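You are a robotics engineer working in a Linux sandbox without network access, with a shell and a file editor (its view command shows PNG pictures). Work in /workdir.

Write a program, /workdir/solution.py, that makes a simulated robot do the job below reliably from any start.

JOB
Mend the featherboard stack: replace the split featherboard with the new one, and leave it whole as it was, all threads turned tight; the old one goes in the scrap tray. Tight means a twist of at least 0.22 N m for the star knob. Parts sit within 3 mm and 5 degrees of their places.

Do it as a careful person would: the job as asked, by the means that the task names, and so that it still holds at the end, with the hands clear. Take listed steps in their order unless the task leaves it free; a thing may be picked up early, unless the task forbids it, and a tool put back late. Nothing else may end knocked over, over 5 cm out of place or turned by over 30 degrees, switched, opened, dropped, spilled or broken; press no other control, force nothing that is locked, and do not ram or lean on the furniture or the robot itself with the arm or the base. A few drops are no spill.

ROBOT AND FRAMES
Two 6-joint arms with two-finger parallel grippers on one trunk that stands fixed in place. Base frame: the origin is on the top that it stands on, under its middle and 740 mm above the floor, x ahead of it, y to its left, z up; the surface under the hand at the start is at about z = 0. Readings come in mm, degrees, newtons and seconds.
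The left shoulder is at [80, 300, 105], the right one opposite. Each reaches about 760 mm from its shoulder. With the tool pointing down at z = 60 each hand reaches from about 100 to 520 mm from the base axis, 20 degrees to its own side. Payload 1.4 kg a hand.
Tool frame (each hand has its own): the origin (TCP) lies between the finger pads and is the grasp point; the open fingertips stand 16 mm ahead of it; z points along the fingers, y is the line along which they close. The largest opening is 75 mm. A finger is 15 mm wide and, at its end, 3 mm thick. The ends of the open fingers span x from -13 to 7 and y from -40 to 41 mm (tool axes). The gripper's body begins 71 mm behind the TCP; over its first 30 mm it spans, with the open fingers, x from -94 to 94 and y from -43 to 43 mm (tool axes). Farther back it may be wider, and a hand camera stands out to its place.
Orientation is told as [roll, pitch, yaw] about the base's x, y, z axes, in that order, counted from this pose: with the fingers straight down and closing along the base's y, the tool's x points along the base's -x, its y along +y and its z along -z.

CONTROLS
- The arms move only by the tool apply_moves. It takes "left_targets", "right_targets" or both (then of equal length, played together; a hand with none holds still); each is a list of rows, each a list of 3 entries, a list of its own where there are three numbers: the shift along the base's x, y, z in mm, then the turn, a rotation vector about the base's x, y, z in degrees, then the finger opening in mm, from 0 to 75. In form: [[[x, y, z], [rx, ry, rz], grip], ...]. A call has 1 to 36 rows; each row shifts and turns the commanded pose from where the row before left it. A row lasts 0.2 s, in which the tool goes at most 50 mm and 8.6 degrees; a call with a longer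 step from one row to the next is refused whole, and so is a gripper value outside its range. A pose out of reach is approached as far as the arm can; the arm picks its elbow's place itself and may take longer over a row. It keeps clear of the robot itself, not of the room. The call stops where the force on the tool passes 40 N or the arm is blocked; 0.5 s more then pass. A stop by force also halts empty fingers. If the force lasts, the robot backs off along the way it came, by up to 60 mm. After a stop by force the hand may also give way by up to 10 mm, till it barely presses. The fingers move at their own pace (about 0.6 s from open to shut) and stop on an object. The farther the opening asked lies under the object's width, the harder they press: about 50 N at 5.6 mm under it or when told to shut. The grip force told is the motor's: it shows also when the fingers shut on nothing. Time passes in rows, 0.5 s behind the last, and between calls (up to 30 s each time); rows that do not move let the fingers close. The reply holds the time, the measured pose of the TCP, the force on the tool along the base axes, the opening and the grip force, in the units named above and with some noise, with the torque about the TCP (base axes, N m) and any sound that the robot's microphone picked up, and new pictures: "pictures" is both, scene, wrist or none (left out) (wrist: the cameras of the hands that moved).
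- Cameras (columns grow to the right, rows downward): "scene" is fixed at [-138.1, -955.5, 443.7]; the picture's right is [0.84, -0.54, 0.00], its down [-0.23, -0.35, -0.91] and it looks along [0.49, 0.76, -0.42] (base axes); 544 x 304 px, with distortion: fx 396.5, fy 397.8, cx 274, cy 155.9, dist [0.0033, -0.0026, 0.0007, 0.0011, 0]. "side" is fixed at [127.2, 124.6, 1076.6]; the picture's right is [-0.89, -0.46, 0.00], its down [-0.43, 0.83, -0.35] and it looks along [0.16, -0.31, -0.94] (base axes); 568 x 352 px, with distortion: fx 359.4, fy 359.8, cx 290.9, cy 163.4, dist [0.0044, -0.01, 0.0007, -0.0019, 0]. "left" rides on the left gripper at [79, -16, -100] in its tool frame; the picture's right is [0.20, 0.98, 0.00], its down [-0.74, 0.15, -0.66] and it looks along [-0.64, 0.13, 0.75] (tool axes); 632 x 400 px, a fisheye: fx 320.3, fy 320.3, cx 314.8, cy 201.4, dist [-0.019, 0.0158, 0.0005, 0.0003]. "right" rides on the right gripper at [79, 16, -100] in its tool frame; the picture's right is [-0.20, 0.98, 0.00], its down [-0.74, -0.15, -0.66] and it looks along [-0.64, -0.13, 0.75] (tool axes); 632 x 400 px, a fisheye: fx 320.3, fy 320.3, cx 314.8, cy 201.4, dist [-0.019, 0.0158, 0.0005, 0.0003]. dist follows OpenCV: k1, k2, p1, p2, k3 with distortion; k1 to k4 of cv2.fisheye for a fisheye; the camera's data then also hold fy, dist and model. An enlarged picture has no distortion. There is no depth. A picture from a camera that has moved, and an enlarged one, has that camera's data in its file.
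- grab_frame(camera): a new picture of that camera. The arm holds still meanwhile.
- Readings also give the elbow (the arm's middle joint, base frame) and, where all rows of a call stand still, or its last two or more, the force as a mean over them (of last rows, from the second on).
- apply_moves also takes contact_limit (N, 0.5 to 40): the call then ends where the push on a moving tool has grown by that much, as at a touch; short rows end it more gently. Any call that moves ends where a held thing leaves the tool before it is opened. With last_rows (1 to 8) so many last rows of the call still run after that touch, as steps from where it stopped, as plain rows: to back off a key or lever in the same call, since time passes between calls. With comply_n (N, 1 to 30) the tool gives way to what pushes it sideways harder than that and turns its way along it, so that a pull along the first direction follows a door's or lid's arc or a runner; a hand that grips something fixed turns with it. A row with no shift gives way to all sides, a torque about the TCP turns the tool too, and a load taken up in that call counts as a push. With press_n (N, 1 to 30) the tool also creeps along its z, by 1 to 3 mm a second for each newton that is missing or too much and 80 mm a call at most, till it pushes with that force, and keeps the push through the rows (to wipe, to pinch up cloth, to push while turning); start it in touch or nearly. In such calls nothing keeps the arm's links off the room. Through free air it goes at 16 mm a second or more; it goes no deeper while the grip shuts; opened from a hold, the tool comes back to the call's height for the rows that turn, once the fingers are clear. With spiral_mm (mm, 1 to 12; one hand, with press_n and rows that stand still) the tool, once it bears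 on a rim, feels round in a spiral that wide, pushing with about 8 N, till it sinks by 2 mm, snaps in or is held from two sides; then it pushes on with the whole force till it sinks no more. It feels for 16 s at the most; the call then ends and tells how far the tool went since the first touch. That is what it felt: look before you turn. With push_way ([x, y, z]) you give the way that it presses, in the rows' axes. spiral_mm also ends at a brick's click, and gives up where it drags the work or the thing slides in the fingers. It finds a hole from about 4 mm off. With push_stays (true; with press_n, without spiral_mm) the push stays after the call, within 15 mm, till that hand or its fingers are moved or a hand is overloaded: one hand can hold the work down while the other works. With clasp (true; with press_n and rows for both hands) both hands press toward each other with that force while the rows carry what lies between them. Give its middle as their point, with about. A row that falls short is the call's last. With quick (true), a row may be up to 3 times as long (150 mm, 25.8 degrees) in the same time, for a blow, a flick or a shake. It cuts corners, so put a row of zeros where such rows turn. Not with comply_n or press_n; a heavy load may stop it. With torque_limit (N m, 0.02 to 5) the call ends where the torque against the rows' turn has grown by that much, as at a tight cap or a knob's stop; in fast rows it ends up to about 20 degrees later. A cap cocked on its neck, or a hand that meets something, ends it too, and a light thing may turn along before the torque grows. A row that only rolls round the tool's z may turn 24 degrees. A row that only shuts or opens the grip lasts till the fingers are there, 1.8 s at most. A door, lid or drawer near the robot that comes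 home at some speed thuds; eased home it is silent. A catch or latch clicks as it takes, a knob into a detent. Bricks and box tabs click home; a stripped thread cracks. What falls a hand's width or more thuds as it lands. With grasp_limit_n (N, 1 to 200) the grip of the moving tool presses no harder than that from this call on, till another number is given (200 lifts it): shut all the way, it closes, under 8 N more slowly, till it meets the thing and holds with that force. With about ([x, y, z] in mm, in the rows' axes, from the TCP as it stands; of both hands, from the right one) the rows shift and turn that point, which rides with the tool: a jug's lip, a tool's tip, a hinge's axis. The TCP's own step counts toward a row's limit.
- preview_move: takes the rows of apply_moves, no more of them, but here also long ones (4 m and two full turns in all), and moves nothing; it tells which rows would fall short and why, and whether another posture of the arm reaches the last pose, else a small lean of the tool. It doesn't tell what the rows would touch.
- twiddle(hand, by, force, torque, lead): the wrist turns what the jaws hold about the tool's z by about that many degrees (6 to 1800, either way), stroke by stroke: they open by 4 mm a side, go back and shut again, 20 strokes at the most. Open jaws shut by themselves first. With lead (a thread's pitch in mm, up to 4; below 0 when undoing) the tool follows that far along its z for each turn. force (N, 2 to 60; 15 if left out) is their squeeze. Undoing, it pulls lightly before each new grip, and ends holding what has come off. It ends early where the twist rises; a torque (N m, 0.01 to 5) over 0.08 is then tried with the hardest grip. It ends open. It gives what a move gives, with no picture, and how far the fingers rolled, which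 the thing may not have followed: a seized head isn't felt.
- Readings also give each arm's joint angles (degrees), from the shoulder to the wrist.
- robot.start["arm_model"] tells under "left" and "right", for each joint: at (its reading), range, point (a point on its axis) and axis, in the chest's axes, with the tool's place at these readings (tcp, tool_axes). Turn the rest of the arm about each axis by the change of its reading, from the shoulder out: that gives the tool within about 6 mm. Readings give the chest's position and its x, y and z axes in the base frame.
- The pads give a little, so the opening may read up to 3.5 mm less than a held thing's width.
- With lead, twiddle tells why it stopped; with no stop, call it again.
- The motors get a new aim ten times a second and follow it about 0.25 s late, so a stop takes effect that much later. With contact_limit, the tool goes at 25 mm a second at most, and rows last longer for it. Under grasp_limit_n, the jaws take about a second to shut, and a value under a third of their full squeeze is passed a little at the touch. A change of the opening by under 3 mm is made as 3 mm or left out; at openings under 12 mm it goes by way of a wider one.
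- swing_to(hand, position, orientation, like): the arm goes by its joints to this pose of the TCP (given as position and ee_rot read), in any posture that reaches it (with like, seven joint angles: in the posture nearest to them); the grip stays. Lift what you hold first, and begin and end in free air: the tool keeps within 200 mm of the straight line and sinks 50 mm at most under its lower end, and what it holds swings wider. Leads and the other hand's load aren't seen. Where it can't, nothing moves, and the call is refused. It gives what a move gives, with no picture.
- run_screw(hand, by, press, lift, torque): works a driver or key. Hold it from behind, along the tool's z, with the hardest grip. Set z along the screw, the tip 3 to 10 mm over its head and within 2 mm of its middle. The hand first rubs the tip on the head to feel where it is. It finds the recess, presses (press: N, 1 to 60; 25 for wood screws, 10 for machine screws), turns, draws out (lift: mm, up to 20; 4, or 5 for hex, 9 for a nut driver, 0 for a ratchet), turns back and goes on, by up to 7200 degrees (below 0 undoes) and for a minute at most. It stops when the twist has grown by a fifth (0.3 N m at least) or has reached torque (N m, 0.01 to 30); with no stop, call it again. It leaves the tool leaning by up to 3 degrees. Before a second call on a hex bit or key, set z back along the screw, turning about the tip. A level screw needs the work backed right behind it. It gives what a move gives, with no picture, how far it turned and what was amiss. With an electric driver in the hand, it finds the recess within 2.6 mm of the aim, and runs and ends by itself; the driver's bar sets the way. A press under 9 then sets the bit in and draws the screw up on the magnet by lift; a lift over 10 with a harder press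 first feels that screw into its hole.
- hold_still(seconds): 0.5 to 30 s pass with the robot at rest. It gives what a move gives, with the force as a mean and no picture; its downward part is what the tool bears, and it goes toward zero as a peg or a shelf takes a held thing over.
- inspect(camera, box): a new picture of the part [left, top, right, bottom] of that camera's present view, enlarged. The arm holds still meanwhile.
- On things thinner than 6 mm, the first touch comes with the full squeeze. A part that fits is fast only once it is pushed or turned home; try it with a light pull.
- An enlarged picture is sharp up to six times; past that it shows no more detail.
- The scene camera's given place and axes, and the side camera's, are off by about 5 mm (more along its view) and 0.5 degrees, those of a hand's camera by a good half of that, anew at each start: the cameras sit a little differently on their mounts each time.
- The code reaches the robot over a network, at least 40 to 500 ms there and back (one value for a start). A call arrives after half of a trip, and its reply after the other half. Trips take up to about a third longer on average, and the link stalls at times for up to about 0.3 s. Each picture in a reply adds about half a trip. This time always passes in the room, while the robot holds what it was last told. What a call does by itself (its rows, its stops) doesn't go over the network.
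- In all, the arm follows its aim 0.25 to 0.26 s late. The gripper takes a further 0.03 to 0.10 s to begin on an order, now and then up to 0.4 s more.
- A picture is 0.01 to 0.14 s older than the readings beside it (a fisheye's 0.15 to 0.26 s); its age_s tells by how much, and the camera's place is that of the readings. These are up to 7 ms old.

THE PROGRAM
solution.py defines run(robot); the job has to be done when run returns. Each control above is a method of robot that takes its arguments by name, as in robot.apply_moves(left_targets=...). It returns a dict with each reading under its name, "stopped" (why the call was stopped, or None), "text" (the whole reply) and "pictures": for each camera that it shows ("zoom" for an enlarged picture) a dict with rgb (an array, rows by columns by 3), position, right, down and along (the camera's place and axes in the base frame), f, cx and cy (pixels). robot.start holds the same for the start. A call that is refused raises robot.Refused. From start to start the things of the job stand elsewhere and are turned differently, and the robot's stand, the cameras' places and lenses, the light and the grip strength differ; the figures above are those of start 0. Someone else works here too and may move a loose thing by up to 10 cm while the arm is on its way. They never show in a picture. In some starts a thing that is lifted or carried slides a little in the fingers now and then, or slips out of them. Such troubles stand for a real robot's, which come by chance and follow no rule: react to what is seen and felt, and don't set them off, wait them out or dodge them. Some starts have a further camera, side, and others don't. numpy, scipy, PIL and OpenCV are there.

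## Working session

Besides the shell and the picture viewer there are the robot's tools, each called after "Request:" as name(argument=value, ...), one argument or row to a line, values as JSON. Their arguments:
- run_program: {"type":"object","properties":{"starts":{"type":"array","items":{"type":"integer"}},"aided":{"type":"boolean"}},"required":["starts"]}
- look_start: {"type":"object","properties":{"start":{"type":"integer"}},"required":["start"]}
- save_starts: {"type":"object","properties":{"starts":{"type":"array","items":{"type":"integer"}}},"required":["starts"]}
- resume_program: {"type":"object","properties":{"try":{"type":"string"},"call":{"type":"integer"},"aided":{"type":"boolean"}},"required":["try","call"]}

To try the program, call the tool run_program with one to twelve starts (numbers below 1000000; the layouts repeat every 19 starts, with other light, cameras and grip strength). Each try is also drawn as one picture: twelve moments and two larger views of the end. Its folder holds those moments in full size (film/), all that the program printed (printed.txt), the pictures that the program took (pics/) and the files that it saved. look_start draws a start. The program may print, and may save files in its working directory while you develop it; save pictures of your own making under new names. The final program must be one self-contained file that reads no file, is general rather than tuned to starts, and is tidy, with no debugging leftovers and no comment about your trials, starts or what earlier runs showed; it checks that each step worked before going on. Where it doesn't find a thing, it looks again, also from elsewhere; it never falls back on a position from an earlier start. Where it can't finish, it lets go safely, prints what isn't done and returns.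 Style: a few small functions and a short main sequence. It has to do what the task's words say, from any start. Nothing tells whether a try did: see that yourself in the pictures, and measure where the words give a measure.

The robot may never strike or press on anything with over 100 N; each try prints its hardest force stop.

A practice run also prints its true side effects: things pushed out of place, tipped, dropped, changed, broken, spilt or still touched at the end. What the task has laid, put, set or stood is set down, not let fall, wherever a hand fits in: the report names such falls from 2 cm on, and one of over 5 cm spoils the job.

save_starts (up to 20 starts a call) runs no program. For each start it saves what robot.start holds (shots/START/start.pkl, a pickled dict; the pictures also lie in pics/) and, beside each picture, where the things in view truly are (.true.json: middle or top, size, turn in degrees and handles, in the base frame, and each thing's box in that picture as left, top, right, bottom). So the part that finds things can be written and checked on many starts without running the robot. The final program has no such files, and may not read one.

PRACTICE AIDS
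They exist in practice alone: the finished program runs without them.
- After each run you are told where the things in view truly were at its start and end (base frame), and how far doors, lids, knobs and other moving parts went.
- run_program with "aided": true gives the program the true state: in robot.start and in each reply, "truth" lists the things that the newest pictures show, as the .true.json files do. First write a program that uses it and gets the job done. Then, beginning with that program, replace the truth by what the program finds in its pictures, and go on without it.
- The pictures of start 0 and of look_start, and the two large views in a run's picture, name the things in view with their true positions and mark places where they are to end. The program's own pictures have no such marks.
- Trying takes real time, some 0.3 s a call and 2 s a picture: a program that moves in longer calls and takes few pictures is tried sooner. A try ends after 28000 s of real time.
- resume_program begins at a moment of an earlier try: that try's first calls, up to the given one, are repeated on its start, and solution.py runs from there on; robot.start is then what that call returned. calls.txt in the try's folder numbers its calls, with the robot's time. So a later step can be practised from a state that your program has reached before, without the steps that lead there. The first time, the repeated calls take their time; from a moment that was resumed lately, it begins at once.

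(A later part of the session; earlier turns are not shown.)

```bash
cd /workdir && sed -n 346,669p src/a_core.py
```

```text
        own = np.concatenate([np.full(len(solid.points), i) for i, (solid, _) in enumerate(drawn)])
        keep = view.shows(P) & (np.abs((unit(P) * way).sum(1)) < 0.95)
        P, way, own = P[keep], way[keep], own[keep]

        aside = unit(np.cross(P, way))
        rays = np.r_[unit(P) - aside * 1.6 / view.f, unit(P) + aside * 1.6 / view.f]
        depth, hit, normal = (a.reshape(2, len(P), *a.shape[1:]) for a in cast(scene, rays))
        beyond = depth - norm(P, axis=1)
        names = np.array([solid.colour for solid, _ in scene] + ['table'])[hit]
        crease = names[0] == names[1]
        keep = (((hit == own) & (np.abs(beyond) < 4)).any(0) & ~((hit != own) & (beyond < -2.5)).any(0)
                & ~(crease & ((normal[0] * normal[1]).sum(1) > 0.75)))
        shade = np.where(hit < 0, 1, 0.68 + 0.32 * np.clip(normal @ camera[2, :3], 0, 1))
        colour = np.array([COLOURS[s.colour] for s, _ in scene] + [COLOURS['table']])[hit] * shade[..., None]
        shiny = (names == 'metal').any(0) & ~np.isin(names, DARK).any(0)

        contrast = (colour[1] - colour[0]) / (colour.sum(0) + 30)
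        crease |= norm(contrast, axis=1) < 0.1
        self.view, self.P, self.owner, self.crease = view, P[keep], owners[own[keep]], crease[keep]
        self.contrast = np.where((names == 'hole').any(0)[:, None], contrast.mean(1, keepdims=True), contrast)[keep]
        self.unsigned = (crease | shiny)[keep]
        self.shading = 0.75 * ((self.contrast.std(1) > 0.05) & ~self.unsigned)[:, None]  # hue outweighs shadows
        self.contrast -= self.shading * self.contrast.mean(1, keepdims=True)
        self.pixel = view.project(self.P)
        self.along = unit(view.project(self.P + 0.1 * way[keep]) - self.pixel)
        self.across = self.along[:, ::-1] * (-1, 1)
        self.across *= np.sign(self.shift(aside[keep]))[:, None]

    def shift(self, motion):
        """Pixels across the edge by which each point moves for a small motion of it."""
        return ((self.view.project(self.P + 0.05 * motion) - self.pixel) * self.across).sum(1) * 20

    def slopes(self, frame, about):
        """Pixels per mm of shift and per degree of turn, along the axes of a frame (camera's coordinates)."""
        axes = frame[:3, :3].T
        arm = self.P - about
        return np.array([self.shift(a) for a in axes] + [self.shift(np.radians(np.cross(a, arm))) for a in axes]).T

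    def profiles(self, reach):
        """How well the picture shows the expected edge at each offset, and the bare size of the step there."""
        pixels = self.pixel[:, None] + np.arange(-reach - 2, reach + 3)[:, None] * self.across[:, None]
        line = sum(self.view.sample(pixels + k * self.along[:, None]) for k in range(-2, 3)) / 5
        before, after = (line[:, :-4] + line[:, 1:-3]) / 2, (line[:, 3:-1] + line[:, 4:]) / 2
        contrast = (after - before) / (after + before + 30)
        contrast -= self.shading[:, None] * contrast.mean(2, keepdims=True)
        agree = np.clip(((unit(contrast) * unit(self.contrast)[:, None]).sum(2) - 0.2) / 0.6, 0, 1)
        size = norm(contrast, axis=2) * np.where(self.unsigned[:, None], 1, agree)
        usual = np.where(self.unsigned, 0.08, 0.04 + 0.25 * norm(self.contrast, axis=1))[:, None]
        return size ** 2 / (size ** 2 + usual ** 2), norm(after - before, axis=2)

    def offsets(self, reach):
        """The offset of the likeliest edge in the picture from each point, and its quality."""
        quality, step = self.profiles(reach + 1)
        offset = np.arange(-reach, reach + 1)
        quality = quality[:, 1:-1] * (step[:, 1:-1] >= step[:, :-2]) * (step[:, 1:-1] > step[:, 2:])
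        i, j = np.arange(len(step)), (quality * np.exp(-(offset / reach) ** 2)).argmax(1)
        a, b, c = step[i, j], step[i, j + 1], step[i, j + 2]
        return offset[j] + np.clip(0.5 * (a - c) / (a - 2 * b + c - 1e-6), -0.5, 0.5), quality[i, j]


def swarm(quality, start, slopes):
    """The step, in standard deviations, that lays the most points on edges; start and slopes are in pixels."""
    reach = quality.shape[1] // 2
    quality = quality - quality.mean(1, keepdims=True)
    rows, best = np.arange(len(quality)), np.zeros((1, slopes.shape[1]))
    for blur, spread in ((7, 1.2), (5, 0.4), (3, 0.15), (1, 0.06)):
        wide = maximum_filter1d(quality, blur, axis=1)
        wide[:, [0, -1]] = 0
        steps = best[RANDOM.integers(len(best), size=1500)] + RANDOM.normal(size=(1500, best.shape[1])) * spread
        steps = np.r_[best, steps]
        columns = np.clip(np.rint(start + steps @ slopes.T).astype(int) + reach, 0, 2 * reach)
        best = steps[np.argsort((steps ** 2).sum(1) - wide[rows, columns].sum(1))[:25]]
    return best[0]


def linearise(shot, things):
    """The things' edges in a shot, and how they shift with the arm's errors and with the things' poses."""
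    arm, camera = shot.arm, shot.arm.camera()
    edges = Edges(shot.view, camera, things, shot.screens)
    standing = np.array([thing.holder is None for thing in things])[edges.owner, None]
    by_arm = -edges.slopes(inv(camera), np.zeros(3)) @ arm.motions(camera[:3, 3]) * standing
    by_things = np.zeros((len(edges.P), len(things), 6))
    for k, thing in enumerate(things):
        mine = edges.owner == k
        if thing.slack.any() and mine.any():
            by_things[mine, k] = edges.slopes(inv(arm.mount if thing.holder else camera), carry(inv(camera), thing.centre()))[mine]
    return edges, by_arm, by_things.reshape(-1, 6 * len(things))


def fit(shots, things):
    """Correct the arm's errors in each shot, and the poses of the things, so that their edges lie on the pictures'."""
    spread = block_diag(*[np.linalg.cholesky(shot.arm.doubt) for shot in shots], *[np.diag(t.slack) for t in things])
    first, total = 9 * len(shots), np.zeros(len(spread))
    errors = [slice(k, k + 9) for k in range(0, first, 9)]
    poses = [slice(k, k + 6) for k in range(first, len(total), 6)]

    def gather(measure):
        edges, by_arm, by_things = zip(*[linearise(shot, things) for shot in shots])
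        columns = zip(*[(e.owner, e.crease, *measure(e)) for e in edges])
        return np.c_[block_diag(*by_arm), np.vstack(by_things)] @ spread, *map(np.concatenate, columns)

    def advance(step):
        total[:] += step
        step = spread @ step
        for shot, part in zip(shots, errors):
            shot.arm.error = shot.arm.error + step[part]
        for thing, part in zip(things, poses):
            thing.T = nudge(step[part], carry(thing.T, thing.middle)) @ thing.T

    slopes, owner, crease, quality, _ = gather(lambda edges: edges.profiles(45))
    firm = np.array([t.holder is None and t.slack.max() <= 1 for t in things])[owner]
    step = np.zeros(len(total))
    for mine, part in [(firm, slice(0, first))] + [(owner == k, part) for k, part in enumerate(poses)]:
        if mine.sum() > 15 and slopes[mine, part].any():
            step[part] = swarm((quality * np.where(crease, 0.3, 1)[:, None])[mine], slopes[mine] @ step, slopes[mine, part])
    advance(step)

    for reach in (7, 4, 3):
        slopes, owner, crease, offset, quality = gather(lambda edges: edges.offsets(reach))
        step = np.zeros(len(total))
        for _ in range(6):
            miss = offset - slopes @ step
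            weight = 0.4 * quality * np.where(crease, 0.3, 1) / (1 + (4 * miss / reach) ** 2) ** 2
            information = slopes.T @ (slopes * weight[:, None]) + np.eye(len(total))
            step = np.linalg.solve(information, slopes.T @ (weight * offset) - total)
        advance(step)
    for shot, part in zip(shots, errors):
        shot.arm.doubt = (spread @ inv(information) @ spread.T)[part, part]
    good = (quality > 0.35) & (np.abs(miss) < 1.6)
    for k, thing in enumerate(things):
        mine = (owner == k) & ~crease
        thing.edges, thing.match = mine.sum(), good[mine].sum() / max(mine.sum(), 1)


# ---------------------------------------------------------------- the arms

JOINTS = [0, 1, 3, 4, 5, 6]
ELBOW, WRIST = 2, 3
STRAIGHTEST = 22  # the elbow's least bend; not far below it the arm would turn inside out
CLOSE_UP = [160, 0, 470, 310]
OPEN = 75.0


class Arm:
    """One arm with its hand camera, moved in the station's frame with its learnt errors taken out."""

    def __init__(self, robot, side):
        self.robot, self.side, self.grip, self.awake = robot, side, OPEN, False
        model = robot.start['arm_model'][side]
        self.chest = pose(robot.start['chest position'], axes=np.array(robot.start['chest axes']).T)
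        self.axes, self.pivots = unit(np.array(model['axis'])[JOINTS]), np.array(model['point'])[JOINTS]
        self.zero, self.limits = np.array(model['at'])[JOINTS], np.array(model['range'])[JOINTS]
        self.tool = pose(model['tcp'], axes=Rotation.from_matrix(np.array(model['tool_axes']).T).as_matrix())
        self.base = np.eye(4)
        self.error = np.zeros(9)  # six joint offsets, then a shift of the whole arm
        self.doubt = np.diag([4, 0.7, 0.7, 3, 3, 3, 25, 25, 2]) ** 2.0
        self.take(robot.start)
        self.aim = self.last_look = self.joints  # aim: where the joints would come to rest in free air
        lens = robot.start['pictures'][side]
        self.lens = View(lens)
        axes = Rotation.from_matrix(np.array([lens['right'], lens['down'], lens['along']]).T).as_matrix()
        self.mount = inv(self.pose()) @ pose(lens['position'], axes=axes)

    def take(self, reply):
        roll, pitch, yaw = reply[self.side + '_ee_rot']
        read = hand_pose(reply[self.side + '_position'], yaw, pitch, roll)
        joints = np.array(reply[self.side + '_joint angles'])[JOINTS]
        self.joints = self.solve(self.pose(joints) @ inv(self.as_read(joints)) @ read, joints)
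        self.width, self.twist = reply[self.side + '_width'], reply[self.side + '_torque'][2]
        self.force = norm(reply[self.side + '_contact_force'])

    def chain(self, joints, T):
        """The tool's pose for these joint angles with the chest at T, and the joints' axes and pivots."""
        axes, pivots = [], []
        for axis, pivot, angle in zip(self.axes, self.pivots, joints - self.zero):
            axes.append(T[:3, :3] @ axis)
            pivots.append(carry(T, pivot))
            T = T @ nudge(np.r_[0, 0, 0, axis * angle], pivot)
        return T @ self.tool, np.array(axes), np.array(pivots)

    def true_chain(self, joints):
        return self.chain(joints + self.error[:6], pose(self.error[6:]) @ self.base @ self.chest)

    def as_read(self, joints):
        return self.chain(joints, self.chest)[0]

    def pose(self, joints=None):
        return self.true_chain(self.joints if joints is None else joints)[0]

    def camera(self):
        return self.pose() @ self.mount

    def foot(self):
        return self.true_chain(self.joints)[2][0, :2]

    def bearing(self, target):
        out = target[:2, 3] - self.foot()
        return np.degrees(np.arctan2(out[1], out[0]))

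    def motions(self, point, joints=None):
        """How a point on the hand shifts and turns with each of the arm's errors."""
        _, axes, pivots = self.true_chain(self.joints if joints is None else joints)
        return np.c_[np.c_[np.radians(np.cross(axes, point - pivots)), axes].T, np.eye(6, 3)]

    def solve(self, target, joints):
        """The joint readings, near the given ones, at which the tool is truly at the target."""
        for _ in range(30):
            now = self.pose(joints)
            miss = gap(target, now)
            if np.abs(miss).max() < 0.02:
                break
            step = np.linalg.lstsq(self.motions(now[:3, 3], joints)[:, :6], miss, rcond=1e-4)[0]
            joints = joints + step * min(1, 25 / np.abs(step).max())
            joints[ELBOW] = max(joints[ELBOW], STRAIGHTEST)
        return joints

    def room(self, target, leeway=0):
        """About the degrees that the joints have to spare at the target, if the fingers may lean outward by the leeway."""
        bearing, sign = self.bearing(target), self.axes[0, 2]
        wrist = wrap(bearing - hand_angles(target)[0])
        joints = self.solve(target, np.array([sign * (bearing - yaw_of(self.base)), 15, 95, 70, 90, sign * wrist]))
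        if np.abs(gap(target, self.pose(joints))).max() > 0.1:
            return -90.0
        tool, _, pivots = self.chain(joints, self.chest)
        off_foot = norm(backed(tool, 80)[:2, 3] - pivots[0, :2]) - np.interp(abs(wrist), (25, 45, 70, 110), (166, 134, 134, 164))
        off_mast = norm(backed(tool, 185)[:2, 3]) - 110
        joints[WRIST] -= leeway
        return min((joints - self.limits[:, 0]).min(), (self.limits[:, 1] - joints).min(), off_foot / 2, off_mast / 2)

    def spelt(self, T):
        """Position and angles of a hand pose, with the yaw on the side to which the wrist can turn."""
        yaw, pitch, roll = hand_angles(T)
        return np.r_[T[:3, 3], self.bearing(T) + wrap(yaw - self.bearing(T)), pitch, roll]

    def within_reach(self, target):
        """Joints for the target, with the hand turned only as far as the wrist allows; the old aim if there are none."""
        for _ in range(12):
            joints = self.solve(target, self.aim)
            reached = np.abs(gap(target, self.pose(joints))).max() < 0.1
            over = (joints - np.clip(joints, self.limits[:, 0] + 1.5, self.limits[:, 1] - 1.5))[WRIST:] if reached else (4, 0, 0)
            if np.abs(over).max() < 0.5:
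                return joints
            axes = self.true_chain(joints if reached else self.aim)[1][WRIST:]
            target = nudge(np.r_[0, 0, 0, -np.clip(over, -4, 4) @ axes], target[:3, 3]) @ target
        return self.aim

    def rows(self, targets, speed=25, spin=8):
        """Rows that lead the aim straight through the targets at so many mm and degrees a row."""
        a, rows, longest = self.spelt(self.pose(self.aim)), [], 8.5 if spin <= 8 else 25
        for b in map(self.spelt, targets):
            count = int(max(norm((b - a)[:3]) / speed, np.abs((b - a)[3:]).sum() / spin)) + 1
            for c in np.linspace(a, b, count + 1)[1:]:
                before, self.aim = self.aim, self.within_reach(hand_pose(c[:3], *c[3:]))
                step = gap(self.as_read(self.aim), self.as_read(before))
                parts = int(max(norm(step[:3]) / 49, norm(step[3:]) / longest)) + 1
                rows += [[list(step[:3] / parts), list(step[3:] / parts), self.grip]] * parts
            a = b
        return rows

    def rest(self, grip=None):
        """A row that stands still, till the fingers are at a new opening if one is given."""
        self.grip = self.grip if grip is None else float(min(grip, OPEN))
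        return [[[0, 0, 0], [0, 0, 0], self.grip]]

    def play(self, rows, **options):
        """Run rows; tell whether they ran to their end."""
        for k in range(0, len(rows), 36):
            try:
                reply = self.robot.apply_moves(**{self.side + '_targets': rows[k:k + 36]}, **options)
                self.take(reply)
            except self.robot.Refused:
                reply = None
            if reply is None or reply['stopped'] or 'out of reach' in reply['text']:
                self.aim = self.joints
                return False
        return True

    def learn_aim(self):
        """In free air, draw the aim toward the readings: only half way where friction may explain the gap."""
        lag = gap(self.pose(), self.pose(self.aim))
        self.aim = self.aim + (self.joints - self.aim) * (1 if max(norm(lag[:3]) / 3.5, norm(lag[3:]) / 2) > 1 else 0.5)

    def push(self, *targets, speed=6):
        """Move where something may be in the way; the soft arm then stays behind its aim."""
        if not self.play(self.rows(targets, speed) + self.rest()) or norm(gap(self.pose(self.aim), targets[-1])[:3]) > 1:
            raise Trouble(f'the {self.side} arm stopped short')

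    def go(self, *targets, speed=25):
        """Move through free air."""
        self.push(*targets, speed=speed)
        if self.force > 8 and norm(gap(self.pose(), targets[-1])[:3]) > 3:
            raise Trouble(f'something is in the way of the {self.side} arm')
        self.learn_aim()

    def settle(self, target, within=0.7, tries=6):
        """Go to the target and work off what friction and sag leave over."""
        for _ in range(tries):
            miss = gap(target, self.pose())
            if norm(miss[:3]) < within and norm(miss[3:]) < within:
                break
            self.go(target, speed=12)

    def picture(self, box=CLOSE_UP):
        """An enlarged part of the hand camera's view, or without a box all of it."""
        drift = np.minimum(0.06 + 0.02 * np.abs(self.joints - self.last_look), 0.3)
        sag = norm((self.pose() - self.pose(self.last_look))[2, :3])  # the hand's weight bears on the wrist anew
        self.doubt = self.doubt + np.diag(np.r_[drift, 0.2, 0.2, 0.2] ** 2 + (sag * np.array([0, 0, 0, 2, 2, 1, 0, 0, 2])) ** 2)
        self.last_look = self.joints
        if box is None:
            return View(self.robot.grab_frame(camera=self.side)['pictures'][self.side])
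        return View(self.robot.inspect(camera=self.side, box=box)['pictures']['zoom'])

    def hand(self):
        return Thing('hand', finger_shape(self.width, 1.5) + [PALM], np.eye(4), holder=self)

    def find_mount(self):
        """Learn where the camera sits on the hand from the outline of the fingers."""
        view = self.picture([180, 90, 450, 360])
        palm = Thing('palm', [block(-80, 30, -95, 95, -100, -50, 'finger', 100)], np.eye(4), holder=self)
        for slack in (3, 3, 1):
            fingers = Thing('fingers', finger_shape(self.width), np.eye(4), np.repeat([slack, 0.1], 3), self)
            fit([Shot(self, view, [palm])], [fingers])
            self.mount = inv(fingers.T) @ self.mount
        return fingers.seen()
```

```bash
cd /workdir && sed -n 1,310p src/b_find.py
```

```text
# ---------------------------------------------------------------- the things of the job

Grasp = namedtuple('Grasp', 'T width opening cost give', defaults=[0, 7])  # give: how much narrower the grip may turn out
UPRIGHT = np.array([0, 0, 1.0])
MOST_LEAN = 57
FEET = 118  # how far ahead the robot's feet and its mast take up the table
STATION_AREA = block(-25, FENCE, -90, 90, 0, STUD_TOP, 'table').corners  # the stack and the channel behind it


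class Part(Thing):
    """A thing that is handled: its seat on the stack, and the ways in which the jaws can take it.

    The jaws close along one of its axes in closings.  The usual grasp comes from straight above and ends with
    the fingertips so far over its underside.  It is stood upright by way of its first few rests, the stages."""

    def __init__(self, name, solids, seat, tips, closings, stages, heart=None, slack=SEATED, **looks):
        super().__init__(name, solids, pose(seat), slack, **looks)
        self.seat = self.home = pose(seat)
        self.stages, self.heart = self.rests[:stages], self.middle if heart is None else np.array(heart)
        self.closings = [side * np.array(closing, float) for closing in closings for side in (1, -1)]
        self.usual = self.straight(-UPRIGHT, tips)
        self.width = self.usual[0].width
        self.failed, self.shunned = [], []  # hand poses that did not get hold of it, and places where it did not lie well

    def straight(self, approach, height):
        return [grasp for closing in self.closings if closing[2] == 0
                for grasp in self.grasps(closing, approach, self.heart * (1, 1, 0) + height * UPRIGHT, 0)]

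    def grasps(self, closing, approach, tips, cost):
        T = pose(tips - TIP * approach, axes=np.c_[np.cross(closing, approach), closing, approach])
        width = round(np.ptp(self.corners @ closing))
        return [Grasp(T, width, min(width + 18, OPEN), cost), Grasp(T, width, width + 9, cost + 8)]

    def all_grasps(self):
        """Grasps from all round each closing axis, at several depths and places along the part."""
        for closing in self.closings:
            first, depths = (-UPRIGHT, (8, 5, 2, -1)) if closing[2] == 0 else (np.array([1, 0, 0]), (0, -10, -18))
            for approach in [turn(angle * closing) @ first for angle in range(0, 360, 15)]:
                for along, depth in product((0, -18, 18, -35, 35) if self.high[1] > 50 else (0,), depths):
                    tips = self.heart + (0, along, 0) + depth * approach
                    pads = tips - 3 * approach
                    if ((self.low < pads) & (pads < self.high)).all() and ((tips - self.corners) @ approach).max() < 68:
                        yield from self.grasps(closing, approach, tips, abs(along) / 3 + 3 * min(max(5 - depth, 0), 8))

    def pinches(self):
        return []


class Board(Part):
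    """A featherboard; one that is to be scrapped may as well be carried upside down."""

    def __init__(self, name, colour, height, scrap=False):
        ups = [(0, 0, 1), (0, 0, -1), (0, -1, 0)] if scrap else [(0, 0, 1), (0, -1, 0), (0, 0, -1)]
        super().__init__(name, board_shape(colour), (0, 0, height), 2.3, [(1, 0, 0), (0, 0, 1)], 3,
                         ups=ups + [(0, 1, 0), (1, 0, 0), (-1, 0, 0)])
        if scrap:
            self.usual += self.straight(UPRIGHT, 14 - 2.3)

    def texture(self, shot):
        """The stripes in the picture must run the way that the feathers do."""
        T = inv(shot.arm.camera()) @ self.place()
        spots = np.array(list(product(range(16, 35, 3), range(-40, 41), [14 * (inv(T)[2, 3] > 7)])))
        spots = spots[visible(shot, carry(self.place(), spots))]
        a, b, c, d = shot.view.sample(np.array([shot.view.project(carry(T, spots + (x, y, 0)))
                                                for x in (-0.6, 0.6) for y in (-0.42, 0.42)]))
        along, across = np.abs(a - d).sum(), np.abs(b - c).sum()
        return (across - along) / (across + along + 500)


def strip(name, size, colour, height, tips):
    return Part(name, strip_shape(*size, colour), (0, 0, height), tips, [(1, 0, 0)], 1,
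                ups=[(0, 0, 1), (1, 0, 0), (0, 1, 0)], twins=[(0, 0, 0), *180 * np.eye(3)])


class Knob(Part):
    """A star knob, with its seat on the stud at y."""

    def __init__(self, y):
        super().__init__('star knob', knob_shape(), (0, y, 60), 6.5, circle(1, 12)[:6], 4, (0, 0, 20), THREADED,
                         ups=[turn((0, tilt, 0)) @ UPRIGHT for tilt in (0, 57, 105, 180, 90)],
                         twins=[(0, 0, yaw) for yaw in range(0, 360, 60)])
        self.least_match = 0.25  # it is black, and may lie in a dark corner

    def pinches(self):
        """Grasps across the knob as it lies, whatever faces they meet."""
        corners = carry(self.T, self.corners)
        for yaw, pitch, depth in product(range(0, 360, 15), range(-48, 33, 8), (5, 0)):
            H = hand_pose(carry(self.T, self.heart) - depth * UPRIGHT, yaw, pitch)
            span = carry(inv(H), corners)[:, 1]
            G = inv(self.T) @ H @ pose((0, (span.min() + span.max()) / 2, -TIP))
            yield Grasp(G, round(np.ptp(span)), round(np.ptp(span)) + 12, 5 - depth, 24)


class Bench:
    """Both arms and all that is known to stand on the table."""

    def __init__(self, robot):
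        self.worker, self.helper = Arm(robot, 'right'), Arm(robot, 'left')
        self.station = Thing('station', station_shape(), np.eye(4))
        self.tray = Thing('scrap tray', tray_shape())
        self.split = Board('split featherboard', 'old', 6, scrap=True)
        self.new = Board('new featherboard', 'wood', 6)
        self.spacer = strip('spacer', (36, 116, 18), 'blue', 20, 3)
        self.red = Board('red featherboard', 'red', 38)
        self.bar = strip('clamp bar', (24, 112, 8), 'metal', 52, 1.5)
        self.knobs = [Knob(y) for y in STUDS]
        self.new.T = None
        self.parts = [self.split, self.new, self.spacer, self.red, self.bar, *self.knobs]
        self.things = [self.station, self.tray, *self.parts]

    def arms(self):
        return [arm for arm in (self.helper, self.worker) if arm.awake]

    def standing(self, but=None):
        return [thing for thing in self.things if thing.T is not None and thing.holder is None and thing is not but]

    def held(self, arm):
        return [thing for thing in self.things if thing.holder is arm]

    def look(self, arm, box=CLOSE_UP, subject=None):
        """Take a picture, correct the arm and the things that it shows, and keep it as a shot of the subject."""
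        view = arm.picture(box)
        things = self.standing() + self.held(arm)
        before, doubt = [thing.T for thing in things], arm.doubt
        for _ in range(3):
            arm.doubt = doubt
            fit([Shot(arm, view, [arm.hand()])], things)
            if subject not in things or subject.match > 0.72 or not (subject.loose() or subject.holder):
                break
        for thing, T in zip(things, before):
            if not thing.seen():
                thing.T = T
            if thing.edges >= 30:
                thing.missed = thing.match < thing.least_match
        return Shot(copy(arm), view, [thing.frozen() for thing in things + [arm.hand()] if thing is not subject])


# ---------------------------------------------------------------- ways and places

def bodies(things):
    return [carry(thing.T, solid.corners) for thing in things for solid in thing.solids]


class Relief:
    """The heights of convex bodies over the table, with their outlines widened by a margin."""

    CORNER, SIZE = np.array([-400, -700]), np.array([700, 1600])

    def __init__(self, bodies, margin=0):
        self.heights = np.zeros(self.SIZE[::-1], np.float32)
        for corners in sorted(bodies, key=lambda corners: corners[:, 2].max()):
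            outline, top = cv2.convexHull(self.cells(corners)), float(corners[:, 2].max())
            if top > 1:
                cv2.fillConvexPoly(self.heights, outline, top)
                cv2.polylines(self.heights, [outline], True, top, max(2 * margin, 1))

    def cells(self, points):
        return np.clip(np.rint(points[..., :2] - self.CORNER), 0, self.SIZE - 1).astype(np.int32)

    def above(self, points):
        """How high each point lies over what is under it."""
        cells = self.cells(points)
        return points[..., 2] - self.heights[cells[..., 1], cells[..., 0]]


def aloft(bench, arm, way):
    """For each of these hand poses, the least height at which the hand and its load pass over all other things."""
    ground = Relief(bodies(bench.standing()), 20)
    points = np.vstack([hand_points(round(max(arm.width, arm.grip)))] + [carry(t.T, t.points) for t in bench.held(arm)])
    return [T[2, 3] + 11 - min(ground.above(carry(T, points)).min(), carry(T, points)[:, 2].min() - 32) for T in way]


def travel(bench, arm, *targets):
    """Bring the hand through the targets, round the arm's foot and as low as things allow; it turns far only upright."""
    stops = [arm.spelt(T) for T in (arm.pose(arm.aim), *targets)]
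    if abs(stops[-1][3] - stops[0][3]) > 45:
        stops = [stops[0], *[stop * (1, 1, 1, 1, 0, 0) for stop in stops], stops[-1]]
    way = np.vstack([np.linspace(a, b, int(max(norm((b - a)[:2]) / 24, np.abs(b - a)[3:].sum() / 7.5) + 0.7), endpoint=False)
                     for a, b in zip(stops, stops[1:])])
    out, berth = way[:, :2] - arm.foot(), min(180, *[norm(stop[:2] - arm.foot()) for stop in stops])
    way[:, :2] += unit(out) * np.maximum(berth - norm(out, axis=1, keepdims=True), 0)
    way = [arm.pose(arm.aim), *[hand_pose(c[:3], *c[3:]) for c in way[1:]], targets[-1]]
    heights = np.maximum(maximum_filter1d(aloft(bench, arm, way), 3), min(stops[0][2], stops[-1][2]))
    arm.go(*[at_height(T, z) for T, z in zip(way, heights)], targets[-1])


def route(part, A, B):
    """The poses by which a part goes from A to B; a long one leaves and enters the stack on the side away from the fence."""
    if isinstance(part, Knob) or (apart(A, part.seat) < 20) == (apart(B, part.seat) < 20):
        return [A, B]
    return [A, pose((-part.high[0] - 22, 0, 0)) @ min(A, B, key=lambda T: apart(T, part.seat)), B]


def bring(bench, arm, part, T):
    travel(bench, arm, *[P @ inv(part.T) for P in route(part, part.place(), T)[1:]])


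def reach(arm, H):
    """The arm's room for a hand at H and on the way there."""
    return min(arm.room(H), arm.room(backed(H, 42), 9), arm.room(raised(H, 45), 9))


def lean(H):
    """The angle between the fingers and straight down."""
    return 180 - tilt_of(H)


def strain(H):
    return (lean(H) / 9) ** 2


def suits(rest, G, opening, spare=0):
    """Tell whether a hand that holds a part at G can set it down at this rest."""
    return lean(rest @ G) < MOST_LEAN + 2 * spare and carry(rest @ G, hand_points(opening))[:, 2].min() > 0.5 - spare


def grasps_toward(part, rest):
    """The grasps in which the part can be set down at this rest."""
    return [g._replace(cost=g.cost + strain(rest @ g.T)) for g in part.all_grasps() if suits(rest, g.T, g.opening)]


def usual_at(part, T):
    return [grasp for grasp in part.usual if lean(T @ grasp.T) < 15]


def headroom(ground, H, opening):
    """How far over the ground the hand stays on its way to H and back."""
    return min(ground.above(carry(backed(H, by), hand_points(opening))).min() for by in (0, 20, 42))


def best_grasp(bench, arm, part, grasps):
    """Of these grasps the one that is most upright, easiest on the joints and clearest of other things; or None."""
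    grounds = [Relief(bodies(bench.standing(part)), margin) for margin in (1, 3, 5, 8)]
    best, least = None, np.inf
    for cost, grasp in sorted(((g.cost + strain(part.T @ g.T), g) for g in grasps), key=lambda entry: entry[0]):
        H = part.T @ grasp.T
        cost += 25 * sum(np.abs(gap(H, other)).max() < 15 for other in part.failed)
        if cost < least and lean(H) < MOST_LEAN:
            tight = sum(headroom(ground, H, grasp.opening) < 0.5 for ground in grounds)
            room = reach(arm, H) if tight < len(grounds) and cost + 12 * tight < least else 0
            cost += 12 * tight + max(15 - room, 0)
            if room > 2 and cost < least:
                best, least = grasp, cost
    return best


def lanes(part, T):
    """The stretches of table over which the part is carried between the stack and a pose."""
    prints = [carry(pose(P[:3, 3] * (1, 1, 0), yaw_of(P)), part.corners) for P in route(part, part.seat, T)]
    return [np.vstack(pair) for pair in zip(prints, prints[1:])]


def free_place(bench, arm, part, G, stage, near, barred=()):
    """The nearest pose at which the arm can put down the part, held at G, for the working arm to go on with it."""
    rest, others, arms = part.stages[stage], bodies(bench.standing(part)), (arm, bench.worker)
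    ground = Relief(others + [STATION_AREA], 26)
    ways, close = Relief(barred, 8), Relief(others, 6)
    onward = usual_at(part, rest) or sorted((g for g in grasps_toward(part, part.stages[stage - 1]) if suits(rest, g.T, g.opening)),
                                            key=lambda g: g.cost + strain(rest @ g.T))[:8]
    spots = np.array(list(product(range(-200, 61, 10), range(-400, 401, 10), [0])))
    spots = spots[(ground.above(spots) > -1) & (ways.above(spots) > -1) & (carry(inv(arm.base), spots)[:, 0] > 185)
                  & np.all([norm(spots[:, :2] - a.foot(), axis=1) < 400 for a in arms], axis=0)]
    yaws, feet, unreachable = np.arange(0, 360, 30), [a.foot() for a in arms], set()
    turns = np.abs(wrap(yaws + hand_angles(rest @ G)[0] - hand_angles(part.place() @ G)[0]))
    for k in np.argsort(norm(spots[:, :2] - near[:2, 3], axis=1)[:, None] + turns / 2, axis=None):
        spot, yaw = spots[k // len(yaws)], yaws[k % len(yaws)]
        posture = tuple((np.hypot(x, y) // 25, (np.degrees(np.arctan2(y, x)) - yaw) // 20) for x, y in spot[:2] - feet)
        T = pose(spot, yaw) @ rest
        if (posture not in unreachable and min(relief.above(carry(T, part.points)).min() for relief in (ground, ways)) > -1
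                and headroom(close, T @ G, min(part.width + 18, OPEN)) > -4):
            clear = [g for g in onward if headroom(close, T @ g.T, g.opening) > 0.5]
            if clear and reach(arm, T @ G) > 6 and any(reach(bench.worker, T @ g.T) > 6 for g in clear):
                return T
            unreachable.update([posture] if clear else [])
    return None


def parking(bench, arm, part, G, near):
    """A free pose for the part, held at G, as nearly upright as that grasp allows; or None."""
    places = (free_place(bench, arm, part, G, stage, near, part.shunned) for stage, rest in enumerate(part.stages)
              if suits(rest, G, min(part.width + 16, OPEN), 4))
    return next((T for T in places if T is not None), None)


def plan_parking(bench, parts):
    """Give each of these parts of the stack a place on the table, such that none will be carried over another."""
    barred, places = lanes(bench.split, bench.tray.T) + lanes(bench.new, bench.new.T), [part.T for part in parts]
    for part in parts:
        grasp = max(part.usual, key=lambda g: bench.worker.room(part.seat @ g.T))
        home = free_place(bench, bench.worker, part, grasp.T, 0, part.seat, barred)
        if home is not None:
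            part.T = part.home = home
            barred += lanes(part, home)
    for part, T in zip(parts, places):
        part.T = T


def vantage(arm, bearing, radius, height=135):
    """A hand pose from which to look down; the bearing counts from straight ahead toward the other arm."""
    yaw = yaw_of(arm.base) + (bearing if arm.side == 'right' else -bearing)
    return hand_pose(carry(pose((*arm.foot(), height), yaw), (radius, 0, 0)), yaw)


def vantages(arm):
    return [vantage(arm, bearing, radius) for bearing in (10, -15, 35, -40, 55) for radius in (270, 170, 350)]


def viewpoints(bench, arm, points, height):
```

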